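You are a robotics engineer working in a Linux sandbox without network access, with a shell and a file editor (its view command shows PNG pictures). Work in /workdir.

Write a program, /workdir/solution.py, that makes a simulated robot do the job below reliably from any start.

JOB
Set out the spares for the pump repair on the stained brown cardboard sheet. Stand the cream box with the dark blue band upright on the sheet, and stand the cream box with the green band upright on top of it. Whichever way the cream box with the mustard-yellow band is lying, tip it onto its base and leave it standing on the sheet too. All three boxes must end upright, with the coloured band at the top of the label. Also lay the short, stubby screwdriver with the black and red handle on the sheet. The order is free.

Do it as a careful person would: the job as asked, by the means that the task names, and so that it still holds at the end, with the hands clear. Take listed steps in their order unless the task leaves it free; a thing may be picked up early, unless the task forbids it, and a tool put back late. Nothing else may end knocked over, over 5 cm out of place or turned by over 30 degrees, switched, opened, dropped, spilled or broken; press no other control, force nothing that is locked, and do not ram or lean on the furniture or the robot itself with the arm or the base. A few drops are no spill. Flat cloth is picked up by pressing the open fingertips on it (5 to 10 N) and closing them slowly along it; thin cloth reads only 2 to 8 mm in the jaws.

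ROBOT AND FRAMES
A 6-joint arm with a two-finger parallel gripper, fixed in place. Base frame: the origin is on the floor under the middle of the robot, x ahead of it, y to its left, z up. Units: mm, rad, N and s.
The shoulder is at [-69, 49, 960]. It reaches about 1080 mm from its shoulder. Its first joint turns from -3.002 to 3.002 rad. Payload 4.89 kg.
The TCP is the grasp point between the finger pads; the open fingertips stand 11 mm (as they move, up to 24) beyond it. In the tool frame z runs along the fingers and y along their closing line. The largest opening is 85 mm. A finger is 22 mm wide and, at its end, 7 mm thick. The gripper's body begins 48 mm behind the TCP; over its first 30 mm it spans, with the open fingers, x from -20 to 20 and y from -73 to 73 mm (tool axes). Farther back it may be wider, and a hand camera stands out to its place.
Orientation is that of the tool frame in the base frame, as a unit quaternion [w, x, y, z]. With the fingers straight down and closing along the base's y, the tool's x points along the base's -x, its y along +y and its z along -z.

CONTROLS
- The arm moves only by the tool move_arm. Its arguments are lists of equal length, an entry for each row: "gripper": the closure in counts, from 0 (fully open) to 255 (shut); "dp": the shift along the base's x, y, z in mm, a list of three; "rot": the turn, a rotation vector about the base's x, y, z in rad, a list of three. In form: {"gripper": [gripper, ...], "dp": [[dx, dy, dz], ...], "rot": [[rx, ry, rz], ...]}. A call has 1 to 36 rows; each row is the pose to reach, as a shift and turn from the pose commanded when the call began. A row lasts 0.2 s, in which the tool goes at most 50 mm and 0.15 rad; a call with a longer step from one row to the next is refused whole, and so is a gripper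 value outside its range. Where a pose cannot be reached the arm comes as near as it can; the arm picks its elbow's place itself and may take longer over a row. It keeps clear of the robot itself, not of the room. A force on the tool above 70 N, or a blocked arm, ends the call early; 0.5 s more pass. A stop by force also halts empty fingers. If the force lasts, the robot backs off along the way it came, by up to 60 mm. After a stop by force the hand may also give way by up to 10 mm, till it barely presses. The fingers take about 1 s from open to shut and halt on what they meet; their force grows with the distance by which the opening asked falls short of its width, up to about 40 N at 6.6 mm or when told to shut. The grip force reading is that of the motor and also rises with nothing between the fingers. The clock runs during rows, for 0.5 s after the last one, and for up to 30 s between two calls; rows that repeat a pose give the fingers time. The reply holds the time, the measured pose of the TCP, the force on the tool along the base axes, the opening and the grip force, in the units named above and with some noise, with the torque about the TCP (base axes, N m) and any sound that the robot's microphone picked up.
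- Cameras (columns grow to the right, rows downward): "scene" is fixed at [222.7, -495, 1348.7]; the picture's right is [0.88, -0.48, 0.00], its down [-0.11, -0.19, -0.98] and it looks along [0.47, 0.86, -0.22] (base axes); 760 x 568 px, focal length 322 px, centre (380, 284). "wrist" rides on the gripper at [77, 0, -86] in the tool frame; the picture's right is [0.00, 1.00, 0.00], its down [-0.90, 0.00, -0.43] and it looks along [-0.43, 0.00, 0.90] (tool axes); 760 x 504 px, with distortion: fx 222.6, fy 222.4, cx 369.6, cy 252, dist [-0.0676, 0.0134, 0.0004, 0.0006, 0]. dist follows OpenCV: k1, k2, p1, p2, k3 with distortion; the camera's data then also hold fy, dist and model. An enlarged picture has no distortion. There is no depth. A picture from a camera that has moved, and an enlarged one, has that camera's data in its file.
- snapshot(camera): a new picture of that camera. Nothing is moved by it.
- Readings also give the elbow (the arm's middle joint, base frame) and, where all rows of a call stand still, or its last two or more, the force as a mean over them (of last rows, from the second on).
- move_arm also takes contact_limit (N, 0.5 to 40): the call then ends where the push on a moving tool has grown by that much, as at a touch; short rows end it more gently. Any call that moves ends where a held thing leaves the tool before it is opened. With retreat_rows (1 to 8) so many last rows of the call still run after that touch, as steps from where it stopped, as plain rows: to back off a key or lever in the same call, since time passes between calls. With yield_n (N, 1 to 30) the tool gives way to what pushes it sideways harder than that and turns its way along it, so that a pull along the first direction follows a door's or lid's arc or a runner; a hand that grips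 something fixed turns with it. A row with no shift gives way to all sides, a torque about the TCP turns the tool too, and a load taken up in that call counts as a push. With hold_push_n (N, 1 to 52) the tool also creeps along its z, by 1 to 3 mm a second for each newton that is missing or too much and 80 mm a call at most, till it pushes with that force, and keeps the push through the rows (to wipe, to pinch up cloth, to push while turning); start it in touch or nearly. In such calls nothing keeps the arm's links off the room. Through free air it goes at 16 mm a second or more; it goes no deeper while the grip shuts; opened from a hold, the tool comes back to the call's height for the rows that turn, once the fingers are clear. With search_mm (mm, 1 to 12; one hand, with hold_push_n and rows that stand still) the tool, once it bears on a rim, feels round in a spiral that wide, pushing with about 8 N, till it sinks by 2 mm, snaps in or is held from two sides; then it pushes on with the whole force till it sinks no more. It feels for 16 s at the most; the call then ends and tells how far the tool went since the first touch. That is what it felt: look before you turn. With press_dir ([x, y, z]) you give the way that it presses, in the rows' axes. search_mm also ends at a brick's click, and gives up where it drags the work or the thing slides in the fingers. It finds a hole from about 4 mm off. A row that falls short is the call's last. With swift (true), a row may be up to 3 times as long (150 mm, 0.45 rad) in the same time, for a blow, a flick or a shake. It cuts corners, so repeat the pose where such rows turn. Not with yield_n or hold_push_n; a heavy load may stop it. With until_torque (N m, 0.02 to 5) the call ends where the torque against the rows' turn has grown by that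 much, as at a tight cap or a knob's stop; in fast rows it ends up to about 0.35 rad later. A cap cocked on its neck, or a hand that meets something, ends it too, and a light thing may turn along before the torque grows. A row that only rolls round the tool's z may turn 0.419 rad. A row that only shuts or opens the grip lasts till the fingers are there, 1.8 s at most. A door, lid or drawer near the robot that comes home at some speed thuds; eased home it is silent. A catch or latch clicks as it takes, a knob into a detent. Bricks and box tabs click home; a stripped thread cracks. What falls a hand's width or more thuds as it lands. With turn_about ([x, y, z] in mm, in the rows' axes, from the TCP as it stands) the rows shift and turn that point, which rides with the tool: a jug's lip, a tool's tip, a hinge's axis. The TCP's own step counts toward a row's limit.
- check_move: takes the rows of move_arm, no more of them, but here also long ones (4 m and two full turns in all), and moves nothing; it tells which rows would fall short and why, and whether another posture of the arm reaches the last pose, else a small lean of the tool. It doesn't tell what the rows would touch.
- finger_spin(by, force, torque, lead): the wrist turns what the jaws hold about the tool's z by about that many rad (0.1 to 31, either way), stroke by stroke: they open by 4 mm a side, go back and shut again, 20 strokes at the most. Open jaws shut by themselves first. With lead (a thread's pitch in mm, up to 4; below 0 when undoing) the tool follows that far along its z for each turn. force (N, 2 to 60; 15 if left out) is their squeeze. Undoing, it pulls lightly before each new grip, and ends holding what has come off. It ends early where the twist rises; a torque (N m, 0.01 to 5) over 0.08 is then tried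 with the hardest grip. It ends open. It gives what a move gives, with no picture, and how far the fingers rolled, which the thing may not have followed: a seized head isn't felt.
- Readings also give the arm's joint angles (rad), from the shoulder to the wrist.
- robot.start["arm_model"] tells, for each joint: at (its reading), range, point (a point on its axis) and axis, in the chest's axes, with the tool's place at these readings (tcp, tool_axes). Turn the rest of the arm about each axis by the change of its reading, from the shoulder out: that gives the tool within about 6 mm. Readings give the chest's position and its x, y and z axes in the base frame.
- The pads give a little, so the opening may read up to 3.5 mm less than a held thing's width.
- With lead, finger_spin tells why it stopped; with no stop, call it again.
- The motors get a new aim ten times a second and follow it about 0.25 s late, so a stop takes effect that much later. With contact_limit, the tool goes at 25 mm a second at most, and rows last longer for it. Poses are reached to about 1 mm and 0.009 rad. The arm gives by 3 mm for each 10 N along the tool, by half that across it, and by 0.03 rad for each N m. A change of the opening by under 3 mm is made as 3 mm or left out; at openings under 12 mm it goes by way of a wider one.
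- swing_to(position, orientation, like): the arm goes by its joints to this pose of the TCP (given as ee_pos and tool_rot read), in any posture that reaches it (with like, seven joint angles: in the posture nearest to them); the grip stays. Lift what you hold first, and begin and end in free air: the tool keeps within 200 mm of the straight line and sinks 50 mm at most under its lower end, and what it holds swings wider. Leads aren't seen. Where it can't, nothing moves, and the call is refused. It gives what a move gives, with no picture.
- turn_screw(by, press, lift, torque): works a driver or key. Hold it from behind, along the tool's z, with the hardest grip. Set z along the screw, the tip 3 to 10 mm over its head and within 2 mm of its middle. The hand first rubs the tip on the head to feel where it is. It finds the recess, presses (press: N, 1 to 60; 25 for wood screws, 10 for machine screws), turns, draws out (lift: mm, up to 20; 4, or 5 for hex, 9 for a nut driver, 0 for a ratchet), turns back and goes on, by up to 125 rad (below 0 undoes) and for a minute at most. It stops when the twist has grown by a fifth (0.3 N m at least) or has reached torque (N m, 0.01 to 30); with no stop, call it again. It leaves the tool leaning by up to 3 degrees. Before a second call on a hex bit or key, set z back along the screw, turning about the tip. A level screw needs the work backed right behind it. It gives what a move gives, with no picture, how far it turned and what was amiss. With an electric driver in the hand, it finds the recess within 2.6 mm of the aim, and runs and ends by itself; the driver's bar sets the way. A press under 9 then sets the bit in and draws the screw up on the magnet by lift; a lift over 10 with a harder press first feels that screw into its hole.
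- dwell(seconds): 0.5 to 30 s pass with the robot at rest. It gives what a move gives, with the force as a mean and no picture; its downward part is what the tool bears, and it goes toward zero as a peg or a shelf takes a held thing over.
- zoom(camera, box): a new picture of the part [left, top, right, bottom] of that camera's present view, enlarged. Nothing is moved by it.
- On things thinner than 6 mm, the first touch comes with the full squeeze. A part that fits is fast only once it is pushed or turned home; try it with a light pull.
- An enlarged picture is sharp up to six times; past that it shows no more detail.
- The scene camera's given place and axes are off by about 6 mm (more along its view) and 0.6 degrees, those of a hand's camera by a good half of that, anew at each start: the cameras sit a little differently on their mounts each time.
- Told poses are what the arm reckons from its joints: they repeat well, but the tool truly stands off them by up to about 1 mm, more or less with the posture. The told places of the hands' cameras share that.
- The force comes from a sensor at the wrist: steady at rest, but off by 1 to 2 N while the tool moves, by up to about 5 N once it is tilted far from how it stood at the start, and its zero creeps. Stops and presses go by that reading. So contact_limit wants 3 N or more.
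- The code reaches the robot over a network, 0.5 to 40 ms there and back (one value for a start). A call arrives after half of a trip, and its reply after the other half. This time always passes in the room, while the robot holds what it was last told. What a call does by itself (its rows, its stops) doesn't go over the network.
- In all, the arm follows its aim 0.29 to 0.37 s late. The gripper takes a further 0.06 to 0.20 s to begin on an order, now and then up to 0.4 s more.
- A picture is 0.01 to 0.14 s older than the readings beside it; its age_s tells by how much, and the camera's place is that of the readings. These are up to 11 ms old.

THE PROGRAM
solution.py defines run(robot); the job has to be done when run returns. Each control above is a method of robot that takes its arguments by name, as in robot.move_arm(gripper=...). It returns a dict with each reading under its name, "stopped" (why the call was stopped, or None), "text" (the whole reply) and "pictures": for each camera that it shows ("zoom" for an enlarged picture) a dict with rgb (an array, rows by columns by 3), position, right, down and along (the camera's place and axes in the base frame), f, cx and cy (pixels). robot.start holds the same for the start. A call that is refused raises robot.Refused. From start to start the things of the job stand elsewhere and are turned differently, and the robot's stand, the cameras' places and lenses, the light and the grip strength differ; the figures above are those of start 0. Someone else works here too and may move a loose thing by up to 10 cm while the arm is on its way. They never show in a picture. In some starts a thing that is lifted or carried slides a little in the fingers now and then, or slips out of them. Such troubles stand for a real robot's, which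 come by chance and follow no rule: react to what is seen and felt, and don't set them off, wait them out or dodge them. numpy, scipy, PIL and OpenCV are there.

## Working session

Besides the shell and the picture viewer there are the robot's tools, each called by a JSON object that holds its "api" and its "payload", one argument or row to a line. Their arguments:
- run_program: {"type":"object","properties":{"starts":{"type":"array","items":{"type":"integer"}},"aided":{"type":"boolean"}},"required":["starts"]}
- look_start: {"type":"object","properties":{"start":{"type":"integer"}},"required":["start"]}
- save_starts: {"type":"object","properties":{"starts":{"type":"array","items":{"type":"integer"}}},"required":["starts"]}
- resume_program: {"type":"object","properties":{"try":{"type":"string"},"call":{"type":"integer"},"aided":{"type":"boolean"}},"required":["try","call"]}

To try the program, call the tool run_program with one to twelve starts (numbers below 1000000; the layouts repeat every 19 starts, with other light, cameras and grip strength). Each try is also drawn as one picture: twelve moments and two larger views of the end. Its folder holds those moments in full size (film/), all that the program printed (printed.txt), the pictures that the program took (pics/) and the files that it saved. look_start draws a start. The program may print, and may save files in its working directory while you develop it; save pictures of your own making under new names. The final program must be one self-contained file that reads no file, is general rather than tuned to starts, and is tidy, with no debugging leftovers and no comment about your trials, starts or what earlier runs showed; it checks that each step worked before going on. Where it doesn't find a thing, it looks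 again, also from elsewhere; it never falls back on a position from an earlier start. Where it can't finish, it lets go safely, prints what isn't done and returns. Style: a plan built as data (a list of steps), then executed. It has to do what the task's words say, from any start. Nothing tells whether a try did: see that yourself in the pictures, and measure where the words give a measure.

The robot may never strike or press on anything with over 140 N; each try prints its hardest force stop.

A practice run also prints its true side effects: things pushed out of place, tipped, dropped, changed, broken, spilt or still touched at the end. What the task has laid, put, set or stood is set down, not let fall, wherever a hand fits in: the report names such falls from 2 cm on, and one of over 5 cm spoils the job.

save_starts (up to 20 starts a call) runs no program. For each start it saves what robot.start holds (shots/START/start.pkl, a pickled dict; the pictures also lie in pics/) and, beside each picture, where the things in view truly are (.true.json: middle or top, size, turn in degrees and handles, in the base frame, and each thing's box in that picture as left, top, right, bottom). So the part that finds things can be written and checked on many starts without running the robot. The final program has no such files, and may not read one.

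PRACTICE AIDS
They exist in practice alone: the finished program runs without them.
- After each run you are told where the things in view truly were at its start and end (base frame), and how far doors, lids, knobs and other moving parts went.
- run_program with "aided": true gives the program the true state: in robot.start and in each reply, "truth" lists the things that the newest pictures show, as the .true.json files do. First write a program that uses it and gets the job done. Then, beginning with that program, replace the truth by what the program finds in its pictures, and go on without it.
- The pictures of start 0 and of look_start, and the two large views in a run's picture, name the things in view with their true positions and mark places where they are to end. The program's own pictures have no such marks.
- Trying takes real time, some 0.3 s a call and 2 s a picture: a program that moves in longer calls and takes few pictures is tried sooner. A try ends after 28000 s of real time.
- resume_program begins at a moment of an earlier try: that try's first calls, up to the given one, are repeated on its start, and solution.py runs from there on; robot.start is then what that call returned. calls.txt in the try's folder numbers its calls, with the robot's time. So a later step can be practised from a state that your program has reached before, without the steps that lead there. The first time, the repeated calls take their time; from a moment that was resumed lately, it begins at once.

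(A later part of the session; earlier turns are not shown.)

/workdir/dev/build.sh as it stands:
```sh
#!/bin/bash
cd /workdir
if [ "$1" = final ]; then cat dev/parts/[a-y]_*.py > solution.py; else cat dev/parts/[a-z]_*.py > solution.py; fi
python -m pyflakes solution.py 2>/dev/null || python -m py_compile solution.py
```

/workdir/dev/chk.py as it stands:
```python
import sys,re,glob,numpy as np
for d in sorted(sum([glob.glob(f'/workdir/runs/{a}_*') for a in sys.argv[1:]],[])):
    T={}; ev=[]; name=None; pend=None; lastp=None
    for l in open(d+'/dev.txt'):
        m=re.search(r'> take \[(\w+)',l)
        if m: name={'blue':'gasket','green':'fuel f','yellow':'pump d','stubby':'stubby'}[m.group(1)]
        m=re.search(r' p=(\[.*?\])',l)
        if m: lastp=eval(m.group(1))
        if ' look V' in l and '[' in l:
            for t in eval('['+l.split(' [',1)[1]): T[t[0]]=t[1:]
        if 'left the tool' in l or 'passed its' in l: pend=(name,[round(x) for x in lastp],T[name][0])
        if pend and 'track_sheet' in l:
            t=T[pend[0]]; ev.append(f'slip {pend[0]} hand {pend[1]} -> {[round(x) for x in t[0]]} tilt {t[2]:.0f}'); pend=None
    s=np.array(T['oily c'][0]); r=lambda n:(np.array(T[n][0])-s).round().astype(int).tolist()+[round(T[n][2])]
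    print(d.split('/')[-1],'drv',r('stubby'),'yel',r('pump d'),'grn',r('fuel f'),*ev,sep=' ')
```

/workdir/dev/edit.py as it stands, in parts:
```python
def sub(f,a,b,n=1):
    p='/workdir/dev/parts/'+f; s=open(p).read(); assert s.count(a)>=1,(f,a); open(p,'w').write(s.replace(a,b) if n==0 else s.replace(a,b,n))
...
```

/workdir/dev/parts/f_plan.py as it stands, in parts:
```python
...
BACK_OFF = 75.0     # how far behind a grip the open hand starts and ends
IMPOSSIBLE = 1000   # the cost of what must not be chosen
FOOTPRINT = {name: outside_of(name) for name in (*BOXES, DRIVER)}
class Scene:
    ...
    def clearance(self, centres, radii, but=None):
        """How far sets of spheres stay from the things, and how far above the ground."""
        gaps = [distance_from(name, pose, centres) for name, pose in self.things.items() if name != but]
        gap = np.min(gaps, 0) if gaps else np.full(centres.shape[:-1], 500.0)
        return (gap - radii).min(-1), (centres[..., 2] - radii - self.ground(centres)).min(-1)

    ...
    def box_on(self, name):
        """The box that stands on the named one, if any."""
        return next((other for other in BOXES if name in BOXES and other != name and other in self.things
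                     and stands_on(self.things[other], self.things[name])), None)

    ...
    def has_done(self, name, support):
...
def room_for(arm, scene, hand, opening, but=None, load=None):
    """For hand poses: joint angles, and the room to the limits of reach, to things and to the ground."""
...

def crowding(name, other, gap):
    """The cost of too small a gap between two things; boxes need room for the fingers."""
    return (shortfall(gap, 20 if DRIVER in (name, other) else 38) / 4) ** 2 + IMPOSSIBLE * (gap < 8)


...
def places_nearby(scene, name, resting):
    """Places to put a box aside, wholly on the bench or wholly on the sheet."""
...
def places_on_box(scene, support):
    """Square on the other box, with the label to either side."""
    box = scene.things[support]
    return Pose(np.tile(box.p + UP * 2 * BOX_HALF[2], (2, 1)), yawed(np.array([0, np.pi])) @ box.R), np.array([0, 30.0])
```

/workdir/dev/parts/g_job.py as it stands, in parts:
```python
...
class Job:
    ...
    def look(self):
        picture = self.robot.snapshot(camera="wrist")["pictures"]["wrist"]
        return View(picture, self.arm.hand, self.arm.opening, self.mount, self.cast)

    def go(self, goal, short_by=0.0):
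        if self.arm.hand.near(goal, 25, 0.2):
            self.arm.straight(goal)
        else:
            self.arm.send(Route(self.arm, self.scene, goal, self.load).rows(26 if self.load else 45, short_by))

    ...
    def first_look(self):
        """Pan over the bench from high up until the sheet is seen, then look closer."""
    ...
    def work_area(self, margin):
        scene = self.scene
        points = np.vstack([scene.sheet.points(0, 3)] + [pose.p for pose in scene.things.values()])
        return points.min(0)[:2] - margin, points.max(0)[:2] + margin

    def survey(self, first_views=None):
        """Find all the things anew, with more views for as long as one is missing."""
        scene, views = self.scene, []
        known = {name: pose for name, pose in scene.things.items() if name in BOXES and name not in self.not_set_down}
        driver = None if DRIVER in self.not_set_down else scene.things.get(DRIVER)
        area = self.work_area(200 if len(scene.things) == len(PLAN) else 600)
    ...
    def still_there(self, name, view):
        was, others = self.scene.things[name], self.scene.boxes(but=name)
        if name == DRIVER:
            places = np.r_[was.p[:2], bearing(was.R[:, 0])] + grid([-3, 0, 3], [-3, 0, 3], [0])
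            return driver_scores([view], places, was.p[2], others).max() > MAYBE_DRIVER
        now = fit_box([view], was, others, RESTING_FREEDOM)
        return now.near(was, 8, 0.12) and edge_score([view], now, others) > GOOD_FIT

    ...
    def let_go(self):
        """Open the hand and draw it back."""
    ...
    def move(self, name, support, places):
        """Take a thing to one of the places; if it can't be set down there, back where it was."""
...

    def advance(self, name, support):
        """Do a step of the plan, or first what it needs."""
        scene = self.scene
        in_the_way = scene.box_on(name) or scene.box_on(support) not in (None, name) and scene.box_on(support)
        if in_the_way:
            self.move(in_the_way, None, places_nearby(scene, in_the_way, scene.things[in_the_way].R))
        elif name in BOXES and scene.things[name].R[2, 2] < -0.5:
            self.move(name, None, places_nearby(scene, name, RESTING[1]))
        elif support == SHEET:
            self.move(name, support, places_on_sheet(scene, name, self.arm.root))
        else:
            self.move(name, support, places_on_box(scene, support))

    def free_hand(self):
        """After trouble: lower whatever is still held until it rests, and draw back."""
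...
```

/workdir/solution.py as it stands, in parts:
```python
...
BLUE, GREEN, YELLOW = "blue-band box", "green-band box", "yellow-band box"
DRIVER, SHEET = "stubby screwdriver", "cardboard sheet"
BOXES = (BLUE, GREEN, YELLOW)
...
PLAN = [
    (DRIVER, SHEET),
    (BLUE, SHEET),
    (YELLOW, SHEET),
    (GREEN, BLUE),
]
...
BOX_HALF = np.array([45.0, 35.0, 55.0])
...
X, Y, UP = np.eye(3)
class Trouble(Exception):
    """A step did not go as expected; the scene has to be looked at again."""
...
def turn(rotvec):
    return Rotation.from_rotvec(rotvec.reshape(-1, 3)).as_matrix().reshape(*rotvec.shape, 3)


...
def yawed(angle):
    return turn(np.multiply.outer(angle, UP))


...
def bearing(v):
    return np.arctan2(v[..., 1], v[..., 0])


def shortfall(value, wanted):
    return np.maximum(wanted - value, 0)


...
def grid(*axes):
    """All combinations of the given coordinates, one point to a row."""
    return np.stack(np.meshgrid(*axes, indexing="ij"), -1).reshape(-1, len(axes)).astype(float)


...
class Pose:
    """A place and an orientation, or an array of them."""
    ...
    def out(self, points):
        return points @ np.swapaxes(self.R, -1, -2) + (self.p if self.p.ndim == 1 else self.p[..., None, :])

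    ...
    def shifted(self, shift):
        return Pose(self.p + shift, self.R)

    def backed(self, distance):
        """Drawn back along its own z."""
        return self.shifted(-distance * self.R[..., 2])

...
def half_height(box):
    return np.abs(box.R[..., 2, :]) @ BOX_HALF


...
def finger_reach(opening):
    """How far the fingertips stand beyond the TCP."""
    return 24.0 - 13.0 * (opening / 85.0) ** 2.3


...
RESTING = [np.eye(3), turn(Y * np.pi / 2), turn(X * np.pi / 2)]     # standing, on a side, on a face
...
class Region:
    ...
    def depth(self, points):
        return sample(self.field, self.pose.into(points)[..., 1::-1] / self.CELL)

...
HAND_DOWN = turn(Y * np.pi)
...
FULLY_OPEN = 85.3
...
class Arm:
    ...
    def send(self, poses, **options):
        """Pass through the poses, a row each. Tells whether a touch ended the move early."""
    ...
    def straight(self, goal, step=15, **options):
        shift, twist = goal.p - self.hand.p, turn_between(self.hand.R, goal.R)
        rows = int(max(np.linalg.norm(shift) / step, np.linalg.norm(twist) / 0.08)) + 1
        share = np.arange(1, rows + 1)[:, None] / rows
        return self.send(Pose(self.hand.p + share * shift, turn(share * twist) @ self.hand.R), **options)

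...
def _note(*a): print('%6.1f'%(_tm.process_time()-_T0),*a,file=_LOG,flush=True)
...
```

```bash
cd /workdir; cat dev/edit.py; python - <<'EOF'
exec(open('/workdir/dev/edit.py').read())
sub('f_plan.py', '''def crowding(name, other, gap):''', '''def tipping_path(arm, scene, name):
    """For a box that lies on a face, too wide for the jaws: the poses of a hand whose fingertips
    bear on it near a long edge and draw it over onto its side. None if there is no room."""
    box, best, least = scene.things[name], None, 40
    for side, lean, roll in grid([-1, 1], [0.55, 0.3], [0, np.pi]):
        ahead = side * box.R[:, 0]
        hinge, axis = box.p + BOX_HALF[0] * ahead - BOX_HALF[1] * UP, np.cross(UP, ahead)
        R = yawed(bearing(ahead)) @ turn(Y * lean) @ HAND_DOWN @ yawed(roll)
        tips = hinge + turn(np.outer(np.linspace(0, 1.15, 30), axis)) @ ((2 * BOX_HALF[1] + 6) * UP - 22 * ahead)
        path = Pose(tips, np.tile(R, (len(tips), 1, 1))).backed(finger_reach(TIPPING_OPENING))
        tipped = Pose(hinge, turn(axis * np.pi / 2)) @ box.shifted(-hinge)
        _, reach, gap, _ = room_for(arm, scene, path, TIPPING_OPENING, but=name)
        beside = scene.clearance(tipped.out(FOOTPRINT[name]), 0, but=name)[0]
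        cost = (5 * shortfall(reach.min(), 8) + 2 * shortfall(gap.min(), 22) + shortfall(beside, 38)
                + shortfall(scene.top.depth(tipped.p), 110) - lean)
        if cost < least:
            best, least = path, cost
    return best


def crowding(name, other, gap):''')
sub('f_plan.py', '''IMPOSSIBLE = 1000 ''', '''TIPPING_OPENING = 60.0
IMPOSSIBLE = 1000 ''')
sub('g_job.py', '''    def advance(self, name, support):''', '''    def tip_onto_side(self, name):
        """Turn a box that lies on a face so that it can be gripped."""
        arm, path = self.arm, tipping_path(self.arm, self.scene, name)
        if path is None:
            raise Trouble(f"there is no room to tip the {name}")
        arm.asked = TIPPING_OPENING
        self.go(path[0].backed(BACK_OFF))
        if not self.still_there(name, self.look()):
            raise Trouble(f"the {name} is no longer where it was")
        arm.straight(path[0].shifted(UP * 18))
        if not arm.straight(path[0].shifted(-UP * 10), step=2, contact_limit=3):
            raise Trouble(f"the fingers did not meet the {name}")
        arm.send(path[1:].shifted(arm.hand.p - path.p[0]), hold_push_n=3)
        self.let_go()

    def advance(self, name, support):''')
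sub('g_job.py', '''        scene = self.scene
        in_the_way = scene.box_on(name) or scene.box_on(support) not in (None, name) and scene.box_on(support)
        if in_the_way:
            self.move(in_the_way, None, places_nearby(scene, in_the_way, scene.things[in_the_way].R))
        elif name in BOXES and scene.things[name].R[2, 2] < -0.5:
''', '''        scene = self.scene
        _, face_up, band_up = scene.things[name].R[2]
        in_the_way = [box for box in (scene.box_on(name), scene.box_on(support)) if box not in (None, name)]
        if in_the_way:
            self.move(in_the_way[0], None, places_nearby(scene, in_the_way[0], scene.things[in_the_way[0]].R))
        elif abs(face_up) > 0.5:
            self.tip_onto_side(name)
        elif band_up < -0.5:
''')
EOF
cat > dev/exp_state.py <<'EOF'


def _push_over(job, name):
    arm, scene = job.arm, job.scene; box, best = scene.things[name], None
    for side, lean, flip in grid([-1, 1], [0.3, 0.6], [0, np.pi]):
        ahead = box.R[:, 1] * side
        pivot = box.p + ahead * BOX_HALF[1] - UP * half_height(box)
        R = yawed(bearing(ahead)) @ turn(-Y * lean) @ HAND_DOWN @ yawed(flip)
        tip = R[:, 2] * finger_reach(60) + 11 * R[:, 0] * np.sign(R[:, 0] @ ahead)
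        turns = turn(np.outer(np.linspace(0, 0.75, 24), np.cross(UP, ahead)))
        path = Pose(pivot + turns @ (UP * 94 - ahead * 70) - tip, np.tile(R, (24, 1, 1)))
        over = turn(np.cross(UP, ahead) * np.pi / 2); landed = Pose(pivot + over @ (box.p - pivot), over @ box.R)
        _, reach, gap, height = room_for(arm, scene, path, 60, but=name)
        c = shortfall(reach.min(), 12) + shortfall(gap.min(), 22) + shortfall(scene.clearance(landed.out(FOOTPRINT[name]), 0, but=name)[0], 50) + shortfall(scene.top.depth(landed.p), 140) - lean
        if best is None or c < best[0]: best = c, path, ahead
    c, P, ahead = best; _note('PUSH', c)
    arm.asked = 60
    job.go(P[0].shifted(-ahead * 25 + UP * 60))
    arm.straight(P[0].shifted(-ahead * 12)); arm.send(P)
    arm.straight(arm.hand.shifted(UP * 70 - ahead * 20)); arm.asked = FULLY_OPEN

def _insist(job, done, act):
    for _ in range(4):
        if done(): return
        try: act()
        except Trouble as t: print('setup:', t); job.free_hand()
        job.survey()

_work = Job.work
def work(job):
    sc = job.scene
    job.survey(job.first_look())
    mode = int(abs(job.robot.start['ee_pos'][0]) * 10 + abs(job.robot.start['ee_pos'][1]) * 10) % 3 if MODE is None else MODE
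    print('mode', mode)
    _insist(job, lambda: sc.has_done(BLUE, SHEET), lambda: job.advance(BLUE, SHEET))
    if mode == 0:
        _insist(job, lambda: abs(sc.things[YELLOW].R[2, 2]) > 0.9, lambda: job.move(YELLOW, None, places_nearby(sc, YELLOW, RESTING[0])))
        _push_over(job, YELLOW)
    elif mode == 1:
        _insist(job, lambda: sc.things[YELLOW].R[2, 2] < -0.9, lambda: job.move(YELLOW, None, places_nearby(sc, YELLOW, turn(Y * np.pi))))
    else:
        _insist(job, lambda: sc.box_on(GREEN) == YELLOW, lambda: job.move(YELLOW, GREEN, places_on_box(sc, GREEN)))
        PLAN[2], PLAN[3] = PLAN[3], PLAN[2]
    _note('SETUP DONE'); print('setup done')
    job.first_look = lambda: None
    _work(job)
Job.work = work
MODE = 0
EOF
dev/build.sh; cat dev/exp_state.py >> solution.py; python -m py_compile solution.py
```

```text
def sub(f,a,b,n=1):
    p='/workdir/dev/parts/'+f; s=open(p).read(); assert s.count(a)>=1,(f,a); open(p,'w').write(s.replace(a,b) if n==0 else s.replace(a,b,n))
def between(f,start,end,new):
    p='/workdir/dev/parts/'+f; s=open(p).read(); i=s.index(start); j=s.index(end,i) if end else len(s); open(p,'w').write(s[:i]+new+s[j:])
```

{"api": "run_program", "payload": {
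  "starts": [1,2,3],
  "aided": true
}}

```text
start 1: the program ran to its end; ended at 369 s after 191 calls; force stops 0; side effects: none; picture: runs/024_start1/film.png
truly, at the start (base frame, mm): gasket set box middle [273.0, 576.0, 925.0], turned -45.0 degrees; oily cardboard sheet middle [539.0, 176.0, 764.0], turned -45.0 degrees; fuel filter box middle [261.0, 587.0, 815.0], turned -45.0 degrees; pump diaphragm box middle [344.0, 505.0, 805.0], turned -47.0 degrees; stubby screwdriver middle [734.0, 442.0, 776.0], turned 26.0 degrees
truly, at the end (base frame, mm): gasket set box middle [531.0, 110.0, 822.0], turned -80.0 degrees; oily cardboard sheet middle [540.0, 176.0, 764.0], turned -45.0 degrees; fuel filter box middle [532.0, 113.0, 931.0], turned -77.0 degrees; pump diaphragm box middle [510.0, 250.0, 820.0], turned 120.0 degrees; stubby screwdriver middle [439.0, 201.0, 781.0], turned -50.0 degrees
truly, parts that move: oily pump rocker arm turns from 0 (shut) to 13 (open) degrees: -0 at the start, -0 to -0 on the way, -0 at the end; oily pump priming lever turns from 0 (shut) to 16 (open) degrees: -0 at the start, -0 to -0 on the way, -0 at the end
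mode 0
setup: the arm stopped short: stopped in row 4: the held thing left the tool; the commanded pose is now the measured one
setup done
Looking again: the arm stopped short: stopped in row 9: the held thing left the tool; the commanded pose is now the measured one.
All the spares are set out.

start 2: the program ran to its end; ended at 316 s after 168 calls; force stops 0; side effects: none; picture: runs/024_start2/film.png
truly, at the start (base frame, mm): gasket set box middle [414.0, 576.0, 925.0], turned -45.0 degrees; oily cardboard sheet middle [681.0, 176.0, 764.0], turned -45.0 degrees; fuel filter box middle [403.0, 587.0, 815.0], turned -45.0 degrees; pump diaphragm box middle [485.0, 505.0, 805.0], turned -47.0 degrees; stubby screwdriver middle [609.0, 445.0, 776.0], turned 68.0 degrees
truly, at the end (base frame, mm): gasket set box middle [669.0, 110.0, 821.0], turned -80.0 degrees; oily cardboard sheet middle [681.0, 176.0, 764.0], turned -45.0 degrees; fuel filter box middle [669.0, 109.0, 931.0], turned -80.0 degrees; pump diaphragm box middle [589.0, 220.0, 820.0], turned -60.0 degrees
truly, parts that move: oily pump rocker arm turns from 0 (shut) to 13 (open) degrees: -0 at the start, -0 to -0 on the way, -0 at the end
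mode 0
setup done
Looking again: the arm stopped short: stopped in row 12: the held thing left the tool; the commanded pose is now the measured one.
All the spares are set out.

start 3: the program ran to its end; ended at 364 s after 192 calls; force stops 0; side effects: none; picture: runs/024_start3/film.png
truly, at the start (base frame, mm): gasket set box middle [414.0, 646.0, 925.0], turned -45.0 degrees; oily cardboard sheet middle [681.0, 247.0, 764.0], turned -45.0 degrees; fuel filter box middle [403.0, 658.0, 815.0], turned -45.0 degrees; pump diaphragm box middle [485.0, 576.0, 805.0], turned -47.0 degrees; stubby screwdriver middle [664.0, 678.0, 776.0], turned 40.0 degrees
truly, at the end (base frame, mm): gasket set box middle [670.0, 189.0, 821.0], turned -90.0 degrees; oily cardboard sheet middle [681.0, 246.0, 764.0], turned -45.0 degrees; fuel filter box middle [671.0, 189.0, 931.0], turned -90.0 degrees; pump diaphragm box middle [640.0, 330.0, 820.0], turned 120.0 degrees; stubby screwdriver middle [578.0, 283.0, 779.0], turned -43.0 degrees
truly, parts that move: oily pump rocker arm turns from 0 (shut) to 13 (open) degrees: -0 at the start, -0 to -0 on the way, -0 at the end; oily pump priming lever turns from 0 (shut) to 16 (open) degrees: -0 at the start, -0 to -0 on the way, -0 at the end
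mode 0
setup done
Looking again: the blue-band box is no longer where it was.
All the spares are set out.
```

```bash
cd /workdir; for s in 1 2 3; do echo == $s; awk '/SETUP DONE/{f=1} f&&/advance \[yellow/{g++} g==1{print}' runs/024_start$s/dev.txt | sed -E "s/\('gasket[^)]*\), //; s/\('fuel f[^)]*\), //; s/, \('stubby[^)]*\)//" | cut -c1-200 | head -14; done; python dev/chk.py 024
```

```text
== 1
  67.0 > advance [yellow-band box, cardboard sheet]
  67.2 > take [yellow-band box, [<220 poses>, <arr>]]
  67.2  = choose_grip [([-0.0, 0.0, 35.0] x[1.0, 0.0, 0.0] z[0.0, 0.0, -1.0]), ([510.1, 250.1, 821.1] x[0.5, -0.87, 0.0] z[0.0, 0.0, 1.0])]
  67.8  = route to ([410.8, 451.0, 926.1] x[-0.72, -0.7, -0.0] z[0.0, 0.0, -1.0]) reach 21 gap 45 height 154..385 [[11, -20, 24, -26, 34], [-36, 75, -26, 87, 171]]
  67.8    #140 t=283.9 rows=13 cl=None p=[410.1, 451.2, 925.4] F=[0.2, -0.2, 0.1] w=85.2/0.2 q7=-0.098 
  67.9    #141 look V52 [('oily c', [540.0, 176.0, 764.0], -45.0, 1), ('pump d', [411.0, 451.0, 815.0], 44.0, 0)]
  67.9  = locate yellow-band box [0.2, -0.2, -0.9] 0.005 score 1.00
  67.9    #142 t=285.1 rows=2 cl=None p=[411.2, 450.7, 906.2] F=[0.0, -0.2, 0.3] w=85.2/0.0 q7=-0.099 
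  67.9    #143 t=288.1 rows=12 cl=5 p=[411.0, 450.6, 851.4] F=[-0.4, -0.2, 0.4] w=85.2/0.1 q7=-0.103 
  68.0    #144 look V53 [('oily c', [540.0, 176.0, 764.0], -45.0, 1), ('pump d', [411.0, 451.0, 815.0], 44.0, 0)]
  68.0    #145 t=289.9 rows=3 cl=None p=[411.0, 450.6, 851.7] F=[-0.3, 0.2, 1.4] w=69.1/5.6 q7=-0.103 
  68.0    #146 t=291.3 rows=3 cl=None p=[411.0, 450.6, 851.7] F=[-0.2, -0.2, 0.6] w=72.7/0.1 q7=-0.103 
  68.0    #147 t=292.8 rows=3 cl=None p=[411.2, 450.6, 852.0] F=[0.2, -0.1, 0.5] w=68.9/9.4 q7=-0.103 
  68.0    #148 t=294.2 rows=4 cl=None p=[410.9, 450.4, 889.8] F=[-0.5, -0.1, -1.1] w=68.9/9.3 q7=-0.103 
== 2
  51.5 > advance [yellow-band box, cardboard sheet]
  51.7 > take [yellow-band box, [<220 poses>, <arr>]]
  51.8  = choose_grip [([-0.0, 0.0, 35.0] x[-1.0, 0.0, -0.0] z[0.0, 0.0, -1.0]), ([589.8, 219.9, 819.5] x[0.5, -0.87, 0.0] z[0.0, 0.0, 1.0])]
  52.6  = route to ([532.2, 474.6, 924.5] x[-0.65, -0.76, -0.0] z[0.0, 0.0, -1.0]) reach 22 gap 45 height 154..244 [[6, 0, 5, 2, 11], [20, 16, 5, 72, 59]]
  52.6    #102 t=202.5 rows=11 cl=None p=[532.1, 475.4, 923.8] F=[-0.6, -0.1, 1.1] w=85.2/0.0 q7=-0.274 
  52.7    #103 look V39 [('oily c', [681.0, 176.0, 764.0], -45.0, 1), ('pump d', [532.0, 475.0, 815.0], 49.0, 0)]
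  52.7  = locate yellow-band box [0.1, -0.1, 0.1] -0.014 score 0.98
  52.7    #104 t=203.6 rows=2 cl=None p=[532.7, 473.8, 905.1] F=[-0.4, 0.0, 1.5] w=85.2/0.1 q7=-0.26 
  52.7    #105 t=206.6 rows=12 cl=5 p=[531.9, 475.3, 849.1] F=[0.1, 0.1, 1.3] w=85.2/0.0 q7=-0.258 
  52.8    #106 look V40 [('oily c', [681.0, 176.0, 764.0], -45.0, 1), ('pump d', [532.0, 475.0, 815.0], 49.0, 0)]
  52.8    #107 t=208.3 rows=3 cl=None p=[532.0, 475.2, 849.5] F=[-0.2, -0.5, 1.7] w=69.1/6.3 q7=-0.255 
  52.8    #108 t=209.7 rows=3 cl=None p=[532.0, 475.1, 849.5] F=[-0.6, -0.8, 1.1] w=73.5/0.0 q7=-0.258 
  52.8    #109 t=211.9 rows=3 cl=None p=[531.9, 475.4, 850.0] F=[-1.0, -0.4, 2.7] w=68.8/8.5 q7=-0.257 
  52.8    #110 t=213.3 rows=4 cl=None p=[531.7, 474.8, 887.4] F=[-0.4, 0.0, -1.0] w=68.8/8.1 q7=-0.257 
== 3
  49.4 > advance [yellow-band box, cardboard sheet]
  49.6 > take [yellow-band box, [<220 poses>, <arr>]]
  49.7  = choose_grip [([-0.0, 0.0, 35.0] x[1.0, 0.0, 0.0] z[0.0, 0.0, -1.0]), ([640.0, 330.1, 819.4] x[0.5, -0.87, 0.0] z[0.0, 0.0, 1.0])]
  50.3  = route to ([547.7, 537.3, 924.4] x[-0.6, -0.8, -0.0] z[0.0, 0.0, -1.0]) reach 23 gap 45 height 154..304 [[5, -1, 8, 6, 24], [33, 15, -3, 56, 47]]
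  50.3    #108 t=217.2 rows=11 cl=None p=[548.2, 537.1, 924.9] F=[0.4, 0.0, 0.3] w=85.2/0.1 q7=-0.278 
  50.3    #109 look V40 [('oily c', [681.0, 246.0, 764.0], -45.0, 1), ('pump d', [548.0, 537.0, 815.0], 53.0, 0)]
  50.3  = locate yellow-band box [-0.1, -0.6, 0.1] -0.005 score 1.00
  50.3    #110 t=218.4 rows=2 cl=None p=[547.3, 536.8, 904.0] F=[0.2, 0.2, 0.1] w=85.2/0.1 q7=-0.274 
  50.3    #111 t=221.3 rows=11 cl=5 p=[547.7, 537.0, 849.3] F=[-0.1, 0.4, -0.5] w=85.2/0.0 q7=-0.274 
  50.4    #112 look V41 [('oily c', [681.0, 246.0, 764.0], -45.0, 1), ('pump d', [548.0, 537.0, 815.0], 53.0, 0)]
  50.4    #113 t=223.1 rows=3 cl=None p=[547.7, 537.0, 849.5] F=[0.5, 0.0, 0.6] w=69.6/4.1 q7=-0.265 
  50.4    #114 t=224.5 rows=3 cl=None p=[547.8, 537.0, 849.5] F=[0.3, 0.2, 0.1] w=73.2/0.2 q7=-0.265 
  50.4    #115 t=226.0 rows=3 cl=None p=[548.0, 537.2, 850.0] F=[-0.4, 0.5, 1.6] w=68.9/9.8 q7=-0.265 
  50.4    #116 t=227.5 rows=4 cl=None p=[547.4, 536.6, 887.8] F=[0.0, -0.1, -1.0] w=68.9/9.7 q7=-0.265 
024_start1 drv [-101, 25, 17, 1] yel [-30, 74, 56, 1] grn [-8, -63, 167, 1] slip pump d hand [369, 478, 880] -> [349, 502, 805] tilt 90 slip stubby hand [567, 357, 828] -> [662, 390, 776] tilt 0
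024_start2 drv [-6, 66, 18, 1] yel [-92, 44, 56, 1] grn [-12, -67, 167, 1] slip fuel f hand [591, 408, 915] -> [536, 464, 815] tilt 0
024_start3 drv [-103, 37, 15, 78] yel [-41, 84, 56, 1] grn [-10, -57, 167, 1]
```

```bash
cd /workdir; grep -B3 -A14 "PUSH" runs/024_start2/dev.txt | sed -E "s/\('gasket[^)]*\), //; s/\('fuel f[^)]*\), //; s/, \('stubby[^)]*\)//" | cut -c1-180
python - <<'EOF'
exec(open('/workdir/dev/edit.py').read())
sub('f_plan.py','* UP - 22 * ahead)','* UP - 18 * ahead)')
s=open('/workdir/dev/exp_state.py').read()
i=s.index('def _push_over'); j=s.index('def _insist')
s=s[:i]+'''def _push_over(job, name):
    global BOX_HALF
    arm, scene = job.arm, job.scene; box, best = scene.things[name], None
    for side, lean, roll in grid([-1, 1], [0.3], [0, np.pi]):
        ahead = side * box.R[:, 1]
        hinge, axis = box.p + 35 * ahead - 55 * UP, np.cross(UP, ahead)
        R = yawed(bearing(ahead)) @ turn(Y * lean) @ HAND_DOWN @ yawed(roll)
        tips = hinge + turn(np.outer(np.linspace(0, 0.75, 30), axis)) @ (114 * UP - 20 * ahead)
        path = Pose(tips, np.tile(R, (len(tips), 1, 1))).backed(finger_reach(60))
        tipped = Pose(hinge, turn(axis * np.pi / 2)) @ box.shifted(-hinge)
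        _, reach, gap, _ = room_for(arm, scene, path, 60, but=name)
        c = shortfall(reach.min(), 12) + shortfall(gap.min(), 22) + shortfall(scene.clearance(tipped.out(FOOTPRINT[name]), 0, but=name)[0], 60) + shortfall(scene.top.depth(tipped.p), 140)
        if best is None or c < best[0]: best = c, path, ahead
    c, path, ahead = best; _note('PUSH', c)
    arm.asked = 60
    job.go(path[0].backed(BACK_OFF)); arm.straight(path[0].shifted(UP * 18))
    arm.straight(path[0].shifted(-UP * 10), step=2, contact_limit=3)
    try: arm.send(path[1:].shifted(arm.hand.p - path.p[0]), hold_push_n=3)
    except Trouble as t: print('setup:', t)
    arm.straight(arm.hand.shifted(ahead * 50 + UP * 15), step=5); job.let_go()

'''+s[j:]
open('/workdir/dev/exp_state.py','w').write(s)
EOF
dev/build.sh; cat dev/exp_state.py >> solution.py; python -m py_compile solution.py
```

```text
  39.5    #68 look V26 [('oily c', [681.0, 176.0, 764.0], -45.0, 1), ('pump d', [502.0, 500.0, 815.0], 50.0, 0)]
  39.6  = driver_sightings [[0.89, ([600.7, 419.6, 778.5] x[0.32, 0.95, 0.0] z[0.0, 0.0, 1.0])]]
  39.6  = track_sheet ([0.0, 0.0, 0.0] x[1.0, 0.0, 0.0] z[0.0, 0.0, 1.0])
  39.8 PUSH 61.60839718018379
  40.4  = route to ([443.7, 548.2, 927.6] x[-0.73, 0.61, -0.3] z[0.23, -0.19, -0.96]) reach 130 gap 47 height 145..206 [[21, -5, 8, 3, -1], [-43, 23, 13, 47, 77]]
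  40.4    #69 t=138.5 rows=16 cl=None p=[443.7, 547.7, 927.8] F=[0.5, 0.2, 1.3] w=60.5/0.1 q7=1.555 
  40.4    #70 t=140.1 rows=5 cl=None p=[454.1, 540.2, 867.6] F=[0.5, 0.0, 1.6] w=60.5/0.0 q7=1.536 
  40.4    #71 t=145.5 rows=24 cl=None p=[526.1, 479.0, 889.9] F=[-0.4, 0.5, 2.3] w=60.5/0.2 q7=1.398 
  40.4    #72 t=147.1 rows=5 cl=None p=[511.1, 491.4, 959.6] F=[0.7, 0.0, 1.5] w=60.5/0.1 q7=1.429 
  40.4 SETUP DONE
  40.4 > survey [None]
  40.9  = route to ([417.7, 395.3, 1018.0] x[-0.66, -0.36, -0.65] z[0.57, 0.31, -0.76]) reach 23 gap 70 height 180..239 [[0, 0, 0, 0, 0], [0, 0, 0, 0, 0]]
  40.9    #73 t=151.2 rows=15 cl=None p=[417.5, 395.4, 1017.9] F=[1.7, 0.5, 3.3] w=85.2/0.1 q7=0.086 
  41.0    #74 look V27 [('oily c', [681.0, 176.0, 764.0], -45.0, 1), ('pump d', [532.0, 475.0, 815.0], 49.0, 0)]
  41.5  = route to ([572.3, 280.3, 1161.7] x[-0.85, -0.47, -0.23] z[0.2, 0.11, -0.97]) reach 10 gap 152 height 244..385 [[0, 0, 0, 0, 0], [0, 0, 0, 0, 0]]
  41.5    #75 t=154.3 rows=9 cl=None p=[572.3, 279.9, 1162.3] F=[0.3, 0.5, 1.2] w=85.2/0.0 q7=-0.248 
  41.6    #76 look V28 [('oily c', [681.0, 176.0, 764.0], -45.0, 1), ('pump d', [532.0, 475.0, 815.0], 49.0, 0)]
  42.1  = route to ([614.2, 89.7, 1091.1] x[-0.68, -0.57, -0.45] z[0.35, 0.29, -0.89]) reach 19 gap 203 height 313..385 [[0, 0, 0, 0, 0], [0, 0, 0, 0, 0]]
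```

{"api": "resume_program", "payload": {
  "try": "024_start2",
  "call": 76,
  "aided": true
}}

```text
start 2: the program ran to its end; ended at 1262 s after 452 calls; force stops 0; side effects: none; picture: runs/025_start2/film.png
truly, at the start (base frame, mm): gasket set box middle [414.0, 576.0, 925.0], turned -45.0 degrees; oily cardboard sheet middle [681.0, 176.0, 764.0], turned -45.0 degrees; fuel filter box middle [403.0, 587.0, 815.0], turned -45.0 degrees; pump diaphragm box middle [485.0, 505.0, 805.0], turned -47.0 degrees; stubby screwdriver middle [609.0, 445.0, 776.0], turned 68.0 degrees
truly, at the end (base frame, mm): gasket set box middle [678.0, 192.0, 821.0], turned 19.0 degrees; oily cardboard sheet middle [682.0, 176.0, 764.0], turned -45.0 degrees; fuel filter box middle [797.0, 253.0, 816.0], turned -162.0 degrees; pump diaphragm box middle [637.0, 303.0, 820.0], turned 121.0 degrees; stubby screwdriver middle [565.0, 210.0, 781.0], turned -51.0 degrees
truly, parts that move: oily pump rocker arm turns from 0 (shut) to 13 (open) degrees: -0 at the start, -0 to -0 on the way, -0 at the end
mode 0
setup done
Looking again: the arm stopped short: stopped in row 11: the held thing left the tool; the commanded pose is now the measured one.
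Looking again: no grip on the blue-band box is within reach.
Looking again: no grip on the blue-band box is within reach.
Looking again: no grip on the blue-band box is within reach.
Looking again: no grip on the blue-band box is within reach.
Looking again: no grip on the blue-band box is within reach.
Looking again: no grip on the blue-band box is within reach.
Looking again: no grip on the blue-band box is within reach.
Not done: the blue-band box is not set out on the cardboard sheet.
Not done: the green-band box is not set out on the blue-band box.
```

```bash
cd /workdir; sed -n '/PUSH/,$p' runs/025_start2/dev.txt | grep -v "route to" | sed -E "s/, \('stubby[^)]*\)//" | cut -c1-250 | awk '/advance|PUSH/{c=0} {c++} c<=12' | head -110
```

```text
  45.9 PUSH 69.66666662924808
  46.5    #58 t=285.9 rows=16 cl=None p=[564.4, 446.4, 962.4] F=[-0.5, 0.6, -0.2] w=60.5/0.0 q7=1.121 
  46.5    #59 t=287.3 rows=4 cl=None p=[548.2, 462.2, 908.8] F=[-0.1, 0.0, 0.5] w=60.5/0.1 q7=1.152 
  46.5    #60 t=290.4 rows=15 cl=3 p=[548.4, 461.7, 889.8] F=[-0.1, 0.4, 2.1] w=60.5/0.3 q7=1.143 ['stopped in row 13: the force on the tool changed by as much as was ask']
  46.5    #61 t=296.8 rows=29 cl=None p=[610.3, 407.9, 870.9] F=[-0.5, 0.0, 0.6] w=59.5/0.2 q7=1.037 
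  46.5    #62 t=299.6 rows=11 cl=None p=[649.0, 375.0, 885.8] F=[-0.5, 0.2, -0.5] w=59.5/0.2 q7=0.972 
  46.5 > let_go []
  46.5    #63 t=301.2 rows=3 cl=None p=[648.2, 375.4, 885.9] F=[-0.4, 0.4, 0.1] w=77.5/0.1 q7=0.974 
  46.5    #64 t=303.0 rows=6 cl=None p=[664.8, 360.0, 957.1] F=[-0.5, -0.1, -0.4] w=77.5/0.1 q7=0.946 
  46.5 SETUP DONE
  46.5 > survey [None]
  47.2    #65 t=307.4 rows=16 cl=None p=[570.5, 293.2, 1161.8] F=[1.2, 0.6, 1.5] w=85.2/0.1 q7=-0.246 
  69.4 > advance [green-band box, blue-band box]
  69.4 > take [green-band box, [<2 poses>, [0.0, 30.0]]]
  69.4  = choose_grip [([-0.0, 0.0, 35.0] x[1.0, 0.0, 0.0] z[0.0, 0.0, -1.0]), ([679.6, 200.2, 929.1] x[-0.98, -0.19, -0.0] z[-0.0, 0.0, 1.0])]
  69.8    #87 t=364.7 rows=21 cl=None p=[402.5, 587.4, 924.0] F=[-0.3, 0.1, 0.3] w=85.2/0.0 q7=-1.525 
  69.9    #88 look V36 [('gasket', [680.0, 200.0, 821.0], 10.0, 1), ('oily c', [682.0, 176.0, 764.0], -45.0, 1), ('fuel f', [403.0, 587.0, 815.0], -45.0, 0), ('pump d', [575.0, 438.0, 818.0], 49.0, 59)]
  69.9  = locate green-band box [0.4, -0.1, 0.1] -0.013 score 0.98
  69.9    #89 t=365.8 rows=2 cl=None p=[404.1, 586.1, 904.2] F=[-0.1, -0.5, 0.3] w=85.2/0.1 q7=-1.518 
  69.9    #90 t=368.8 rows=12 cl=5 p=[403.1, 586.6, 849.1] F=[-0.2, 0.9, 1.0] w=85.2/0.1 q7=-1.506 
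  69.9    #91 look V37 [('gasket', [680.0, 200.0, 821.0], 10.0, 1), ('oily c', [682.0, 176.0, 764.0], -45.0, 1), ('fuel f', [403.0, 587.0, 815.0], -45.0, 0), ('pump d', [575.0, 438.0, 818.0], 49.0, 59)]
  70.0    #92 t=370.5 rows=3 cl=None p=[403.1, 586.5, 849.4] F=[-0.1, 1.2, 1.4] w=69.1/6.6 q7=-1.506 
  70.0    #93 t=371.9 rows=3 cl=None p=[403.1, 586.5, 849.3] F=[-0.5, 0.7, 0.9] w=72.8/0.1 q7=-1.506 
  70.0    #94 t=373.5 rows=3 cl=None p=[403.5, 586.4, 849.7] F=[-1.1, 0.3, 2.3] w=68.8/9.5 q7=-1.506 
 105.3 > advance [stubby screwdriver, cardboard sheet]
 106.4 > take [stubby screwdriver, [<220 poses>, <arr>]]
 106.5  = choose_grip [([2.0, -2.4, 13.1] x[-0.99, -0.03, 0.15] z[-0.15, 0.18, -0.97]), ([549.8, 229.9, 780.6] x[0.64, -0.77, 0.0] z[0.0, 0.0, 1.0])]
 107.3    #134 t=474.9 rows=15 cl=None p=[634.0, 425.4, 862.2] F=[-0.5, -0.4, 0.1] w=52.4/0.0 q7=-1.316 
 107.3    #135 look V56 [('gasket', [677.0, 192.0, 821.0], 18.0, 1), ('oily c', [682.0, 176.0, 764.0], -45.0, 1), ('fuel f', [676.0, 193.0, 931.0], -162.0, 1), ('pump d', [634.0, 278.0, 810.0], 134.0, 89)]
 107.5  = driver_sightings [[0.85, ([617.8, 408.9, 775.6] x[-0.18, 0.98, 0.0] z[0.0, 0.0, 1.0])]]
 107.5    #136 t=476.2 rows=2 cl=None p=[627.8, 421.8, 841.4] F=[-0.3, -0.1, 0.0] w=52.4/0.1 q7=-1.279 
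 107.5    #137 t=479.0 rows=11 cl=5 p=[619.8, 410.9, 789.3] F=[0.2, -0.5, 0.0] w=52.4/0.0 q7=-1.288 
 107.6    #138 look V57 [('gasket', [677.0, 192.0, 821.0], 18.0, 1), ('oily c', [682.0, 176.0, 764.0], -45.0, 1), ('fuel f', [676.0, 193.0, 931.0], -162.0, 1), ('pump d', [634.0, 278.0, 810.0], 134.0, 89)]
 107.6    #139 t=480.7 rows=3 cl=None p=[619.7, 410.9, 789.1] F=[0.2, -0.5, 0.4] w=34.4/9.8 q7=-1.283 
 107.6    #140 t=482.1 rows=3 cl=None p=[619.7, 410.9, 789.1] F=[0.5, -0.5, 0.1] w=38.1/0.1 q7=-1.283 
 107.6    #141 t=484.1 rows=3 cl=None p=[619.8, 410.9, 789.2] F=[0.6, -0.4, 0.2] w=34.4/24.1 q7=-1.283 
 145.7 > advance [stubby screwdriver, cardboard sheet]
 146.7 > take [stubby screwdriver, [<220 poses>, <arr>]]
 146.8  = choose_grip [([-1.7, -1.0, 11.3] x[-0.99, 0.01, -0.15] z[0.15, 0.09, -0.98]), ([549.8, 229.9, 780.6] x[0.64, -0.77, 0.0] z[0.0, 0.0, 1.0])]
 147.6    #175 t=579.6 rows=8 cl=None p=[553.0, 400.2, 861.5] F=[-0.1, 0.7, 0.7] w=52.1/0.1 q7=-0.693 
 147.6    #176 look V73 [('gasket', [677.0, 192.0, 821.0], 18.0, 1), ('oily c', [682.0, 176.0, 764.0], -45.0, 1), ('fuel f', [676.0, 193.0, 931.0], -162.0, 1), ('pump d', [634.0, 278.0, 810.0], 134.0, 89)]
 147.9  = driver_sightings [[0.86, ([550.4, 416.8, 775.6] x[0.48, 0.88, 0.0] z[0.0, 0.0, 1.0])]]
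 147.9    #177 t=580.9 rows=2 cl=None p=[551.0, 405.2, 840.6] F=[0.0, 0.9, 0.1] w=52.1/0.1 q7=-0.639 
 147.9    #178 t=583.7 rows=11 cl=5 p=[550.6, 415.2, 787.2] F=[0.3, 0.2, 0.4] w=52.1/0.0 q7=-0.623 
 147.9    #179 look V74 [('gasket', [677.0, 192.0, 821.0], 18.0, 1), ('oily c', [682.0, 176.0, 764.0], -45.0, 1), ('fuel f', [676.0, 193.0, 931.0], -162.0, 1), ('pump d', [634.0, 278.0, 810.0], 134.0, 89)]
 147.9    #180 t=585.4 rows=3 cl=None p=[550.3, 415.0, 787.1] F=[0.4, 0.1, 1.3] w=34.7/11.3 q7=-0.621 
 147.9    #181 t=586.8 rows=3 cl=None p=[550.3, 415.0, 787.1] F=[0.6, 0.2, 1.0] w=38.4/0.0 q7=-0.621 
 147.9    #182 t=588.8 rows=3 cl=None p=[550.3, 415.0, 787.2] F=[0.4, -0.2, 0.8] w=34.7/24.1 q7=-0.621 
 181.9 > advance [blue-band box, cardboard sheet]
 182.3 > take [green-band box, [<220 poses>, <arr>]]
 182.4  = choose_grip [([-0.0, 0.0, 35.0] x[1.0, 0.0, 0.0] z[0.0, 0.0, -1.0]), ([797.2, 252.6, 814.1] x[-0.95, -0.32, -0.0] z[-0.0, 0.0, 1.0])]
 183.1    #214 t=675.8 rows=12 cl=None p=[677.8, 192.4, 1039.4] F=[0.2, -0.3, 1.1] w=85.2/0.0 q7=-0.23 
 183.2    #215 look V89 [('gasket', [678.0, 192.0, 821.0], 18.0, 1), ('oily c', [682.0, 176.0, 764.0], -45.0, 1), ('fuel f', [676.0, 193.0, 931.0], -162.0, 1), ('pump d', [634.0, 277.0, 810.0], 134.0, 89)]
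 183.2  = locate green-band box [-1.5, 0.1, 1.2] -0.006 score 0.82
 183.2    #216 t=676.9 rows=2 cl=None p=[675.6, 193.1, 1019.3] F=[0.0, -0.9, 1.1] w=85.2/0.1 q7=-0.22 
 183.2    #217 t=679.9 rows=12 cl=5 p=[675.8, 193.1, 964.3] F=[0.1, -0.5, 1.0] w=85.2/0.0 q7=-0.222 
 183.3    #218 look V90 [('gasket', [678.0, 192.0, 821.0], 18.0, 1), ('oily c', [682.0, 176.0, 764.0], -45.0, 1), ('fuel f', [676.0, 193.0, 931.0], -162.0, 1), ('pump d', [634.0, 277.0, 810.0], 134.0, 89)]
 183.3    #219 t=681.6 rows=3 cl=None p=[675.8, 193.1, 964.6] F=[-0.1, -0.5, 0.9] w=69.1/6.8 q7=-0.222 
 183.3    #220 t=683.0 rows=4 cl=None p=[675.5, 192.6, 1001.7] F=[0.1, -0.3, -1.4] w=69.1/6.8 q7=-0.222 
 183.3    #221 look V91 [('gasket', [678.0, 192.0, 821.0], 18.0, 1), ('oily c', [682.0, 176.0, 764.0], -45.0, 1), ('fuel f', [676.0, 192.0, 968.0], -162.0, 1), ('pump d', [634.0, 278.0, 810.0], 135.0, 89)]
 209.6 > advance [blue-band box, cardboard sheet]
 210.1 > take [blue-band box, [<220 poses>, <arr>]]
 210.1  = choose_grip None
 210.1 > free_hand []
 210.1 > let_go []
 210.1    #251 t=755.3 rows=5 cl=None p=[407.1, 426.6, 1204.9] F=[1.7, 0.4, 2.2] w=84.9/0.1 q7=0.36 
 210.1 > survey []
 210.9    #252 t=758.3 rows=8 cl=None p=[519.7, 324.5, 1084.9] F=[1.7, 0.6, 3.5] w=84.9/0.0 q7=0.288 
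 210.9    #253 look V105 [('gasket', [678.0, 192.0, 821.0], 18.0, 1), ('oily c', [682.0, 176.0, 764.0], -45.0, 1), ('fuel f', [797.0, 253.0, 816.0], -162.0, 2), ('pump d', [634.0, 278.0, 810.0], 135.0, 89)]
 211.7    #254 t=761.3 rows=8 cl=None p=[644.7, 189.5, 1161.6] F=[1.1, -0.7, 0.6] w=84.9/0.0 q7=-0.234 
 211.7    #255 look V106 [('gasket', [678.0, 192.0, 821.0], 18.0, 1), ('oily c', [682.0, 176.0, 764.0], -45.0, 1), ('fuel f', [797.0, 253.0, 816.0], -162.0, 2), ('pump d', [634.0, 278.0, 810.0], 135.0, 89)]
 212.5    #256 t=764.2 rows=7 cl=None p=[638.2, 29.2, 1090.1] F=[1.6, 0.2, 1.8] w=84.9/0.0 q7=-0.56 
 237.1 > advance [blue-band box, cardboard sheet]
 237.6 > take [blue-band box, [<220 poses>, <arr>]]
 237.6  = choose_grip None
 237.6 > free_hand []
 237.6 > let_go []
 237.6    #274 t=817.4 rows=5 cl=None p=[407.8, 426.5, 1205.7] F=[1.2, 0.5, 2.6] w=84.9/0.0 q7=0.368 
 237.6 > survey []
 238.4    #275 t=820.4 rows=8 cl=None p=[519.7, 324.3, 1084.6] F=[1.7, 0.4, 2.3] w=84.9/0.1 q7=0.291 
 238.5    #276 look V116 [('gasket', [678.0, 192.0, 821.0], 18.0, 1), ('oily c', [682.0, 176.0, 764.0], -45.0, 1), ('fuel f', [797.0, 253.0, 816.0], -162.0, 2), ('pump d', [634.0, 278.0, 810.0], 135.0, 89)]
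 239.2    #277 t=823.4 rows=8 cl=None p=[644.8, 189.6, 1160.9] F=[0.9, -0.1, 1.2] w=84.9/0.0 q7=-0.239 
 239.3    #278 look V117 [('gasket', [678.0, 192.0, 821.0], 18.0, 1), ('oily c', [682.0, 176.0, 764.0], -45.0, 1), ('fuel f', [797.0, 253.0, 816.0], -162.0, 2), ('pump d', [634.0, 278.0, 810.0], 135.0, 89)]
 240.0    #279 t=826.2 rows=7 cl=None p=[637.9, 28.7, 1091.2] F=[1.4, 0.8, 1.7] w=84.9/0.1 q7=-0.552 
 263.8 > advance [yellow-band box, cardboard sheet]
 264.3 > take [yellow-band box, [<220 poses>, <arr>]]
 264.4  = choose_grip [([-40.2, 0.0, 23.2] x[-0.5, 0.0, -0.87] z[0.87, 0.0, -0.5]), ([639.8, 289.9, 819.1] x[0.5, -0.87, 0.0] z[0.0, 0.0, 1.0])]
 265.1    #297 t=882.4 rows=21 cl=None p=[661.3, 223.0, 914.9] F=[-0.2, -0.2, 0.6] w=84.9/0.1 q7=1.018 
 265.1    #298 look V127 [('gasket', [678.0, 192.0, 821.0], 18.0, 1), ('oily c', [682.0, 176.0, 764.0], -45.0, 1), ('fuel f', [797.0, 253.0, 816.0], -162.0, 2), ('pump d', [634.0, 278.0, 810.0], 135.0, 89)]
 265.1  = locate yellow-band box [-0.2, 0.4, 0.4] 0.006 score 1.00
 265.2    #299 t=883.5 rows=2 cl=None p=[656.8, 232.5, 896.5] F=[0.0, -0.2, 0.0] w=84.9/0.0 q7=1.035 
 265.2    #300 t=886.3 rows=11 cl=5 p=[644.3, 257.5, 849.7] F=[0.2, -0.7, 1.1] w=84.9/0.1 q7=1.077 
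 265.2    #301 look V128 [('gasket', [678.0, 192.0, 821.0], 18.0, 1), ('oily c', [682.0, 176.0, 764.0], -45.0, 1), ('fuel f', [797.0, 253.0, 816.0], -162.0, 2), ('pump d', [634.0, 278.0, 810.0], 135.0, 89)]
 265.2    #302 t=887.9 rows=3 cl=None p=[644.5, 257.2, 850.5] F=[-0.2, -0.6, 4.1] w=69.1/6.7 q7=1.077 
 265.2    #303 t=889.3 rows=3 cl=None p=[644.5, 257.2, 849.5] F=[0.2, -0.2, 0.7] w=73.5/0.1 q7=1.077 
 265.2    #304 t=890.9 rows=3 cl=None p=[644.5, 257.1, 849.8] F=[0.5, -0.7, 1.9] w=68.8/8.8 q7=1.077 
 293.6 > advance [blue-band box, cardboard sheet]
 293.8 > take [blue-band box, [<220 poses>, <arr>]]
 293.9  = choose_grip None
 293.9 > free_hand []
 293.9 > let_go []
 293.9    #338 t=969.5 rows=6 cl=None p=[399.1, 439.0, 1204.6] F=[1.8, 0.2, 2.2] w=85.2/0.0 q7=0.36 
 293.9 > survey []
 294.7    #339 t=972.5 rows=8 cl=None p=[516.0, 340.2, 1084.8] F=[1.2, 0.9, 2.2] w=85.2/0.1 q7=0.291 
 294.8    #340 look V144 [('gasket', [678.0, 192.0, 821.0], 19.0, 1), ('oily c', [682.0, 176.0, 764.0], -45.0, 1), ('fuel f', [797.0, 253.0, 816.0], -162.0, 2), ('pump d', [637.0, 303.0, 820.0], 121.0, 1)]
 295.5    #341 t=975.5 rows=8 cl=None p=[644.7, 208.2, 1161.6] F=[0.9, -0.8, 0.6] w=85.2/0.1 q7=-0.236 
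 295.5    #342 look V145 [('gasket', [678.0, 192.0, 821.0], 19.0, 1), ('oily c', [682.0, 176.0, 764.0], -45.0, 1), ('fuel f', [797.0, 253.0, 816.0], -162.0, 2), ('pump d', [637.0, 303.0, 820.0], 121.0, 1)]
 296.2    #343 t=978.3 rows=7 cl=None p=[641.9, 48.1, 1090.3] F=[0.9, -0.1, 2.2] w=85.2/0.0 q7=-0.546 
 320.5 > advance [blue-band box, cardboard sheet]
 320.7 > take [blue-band box, [<220 poses>, <arr>]]
```

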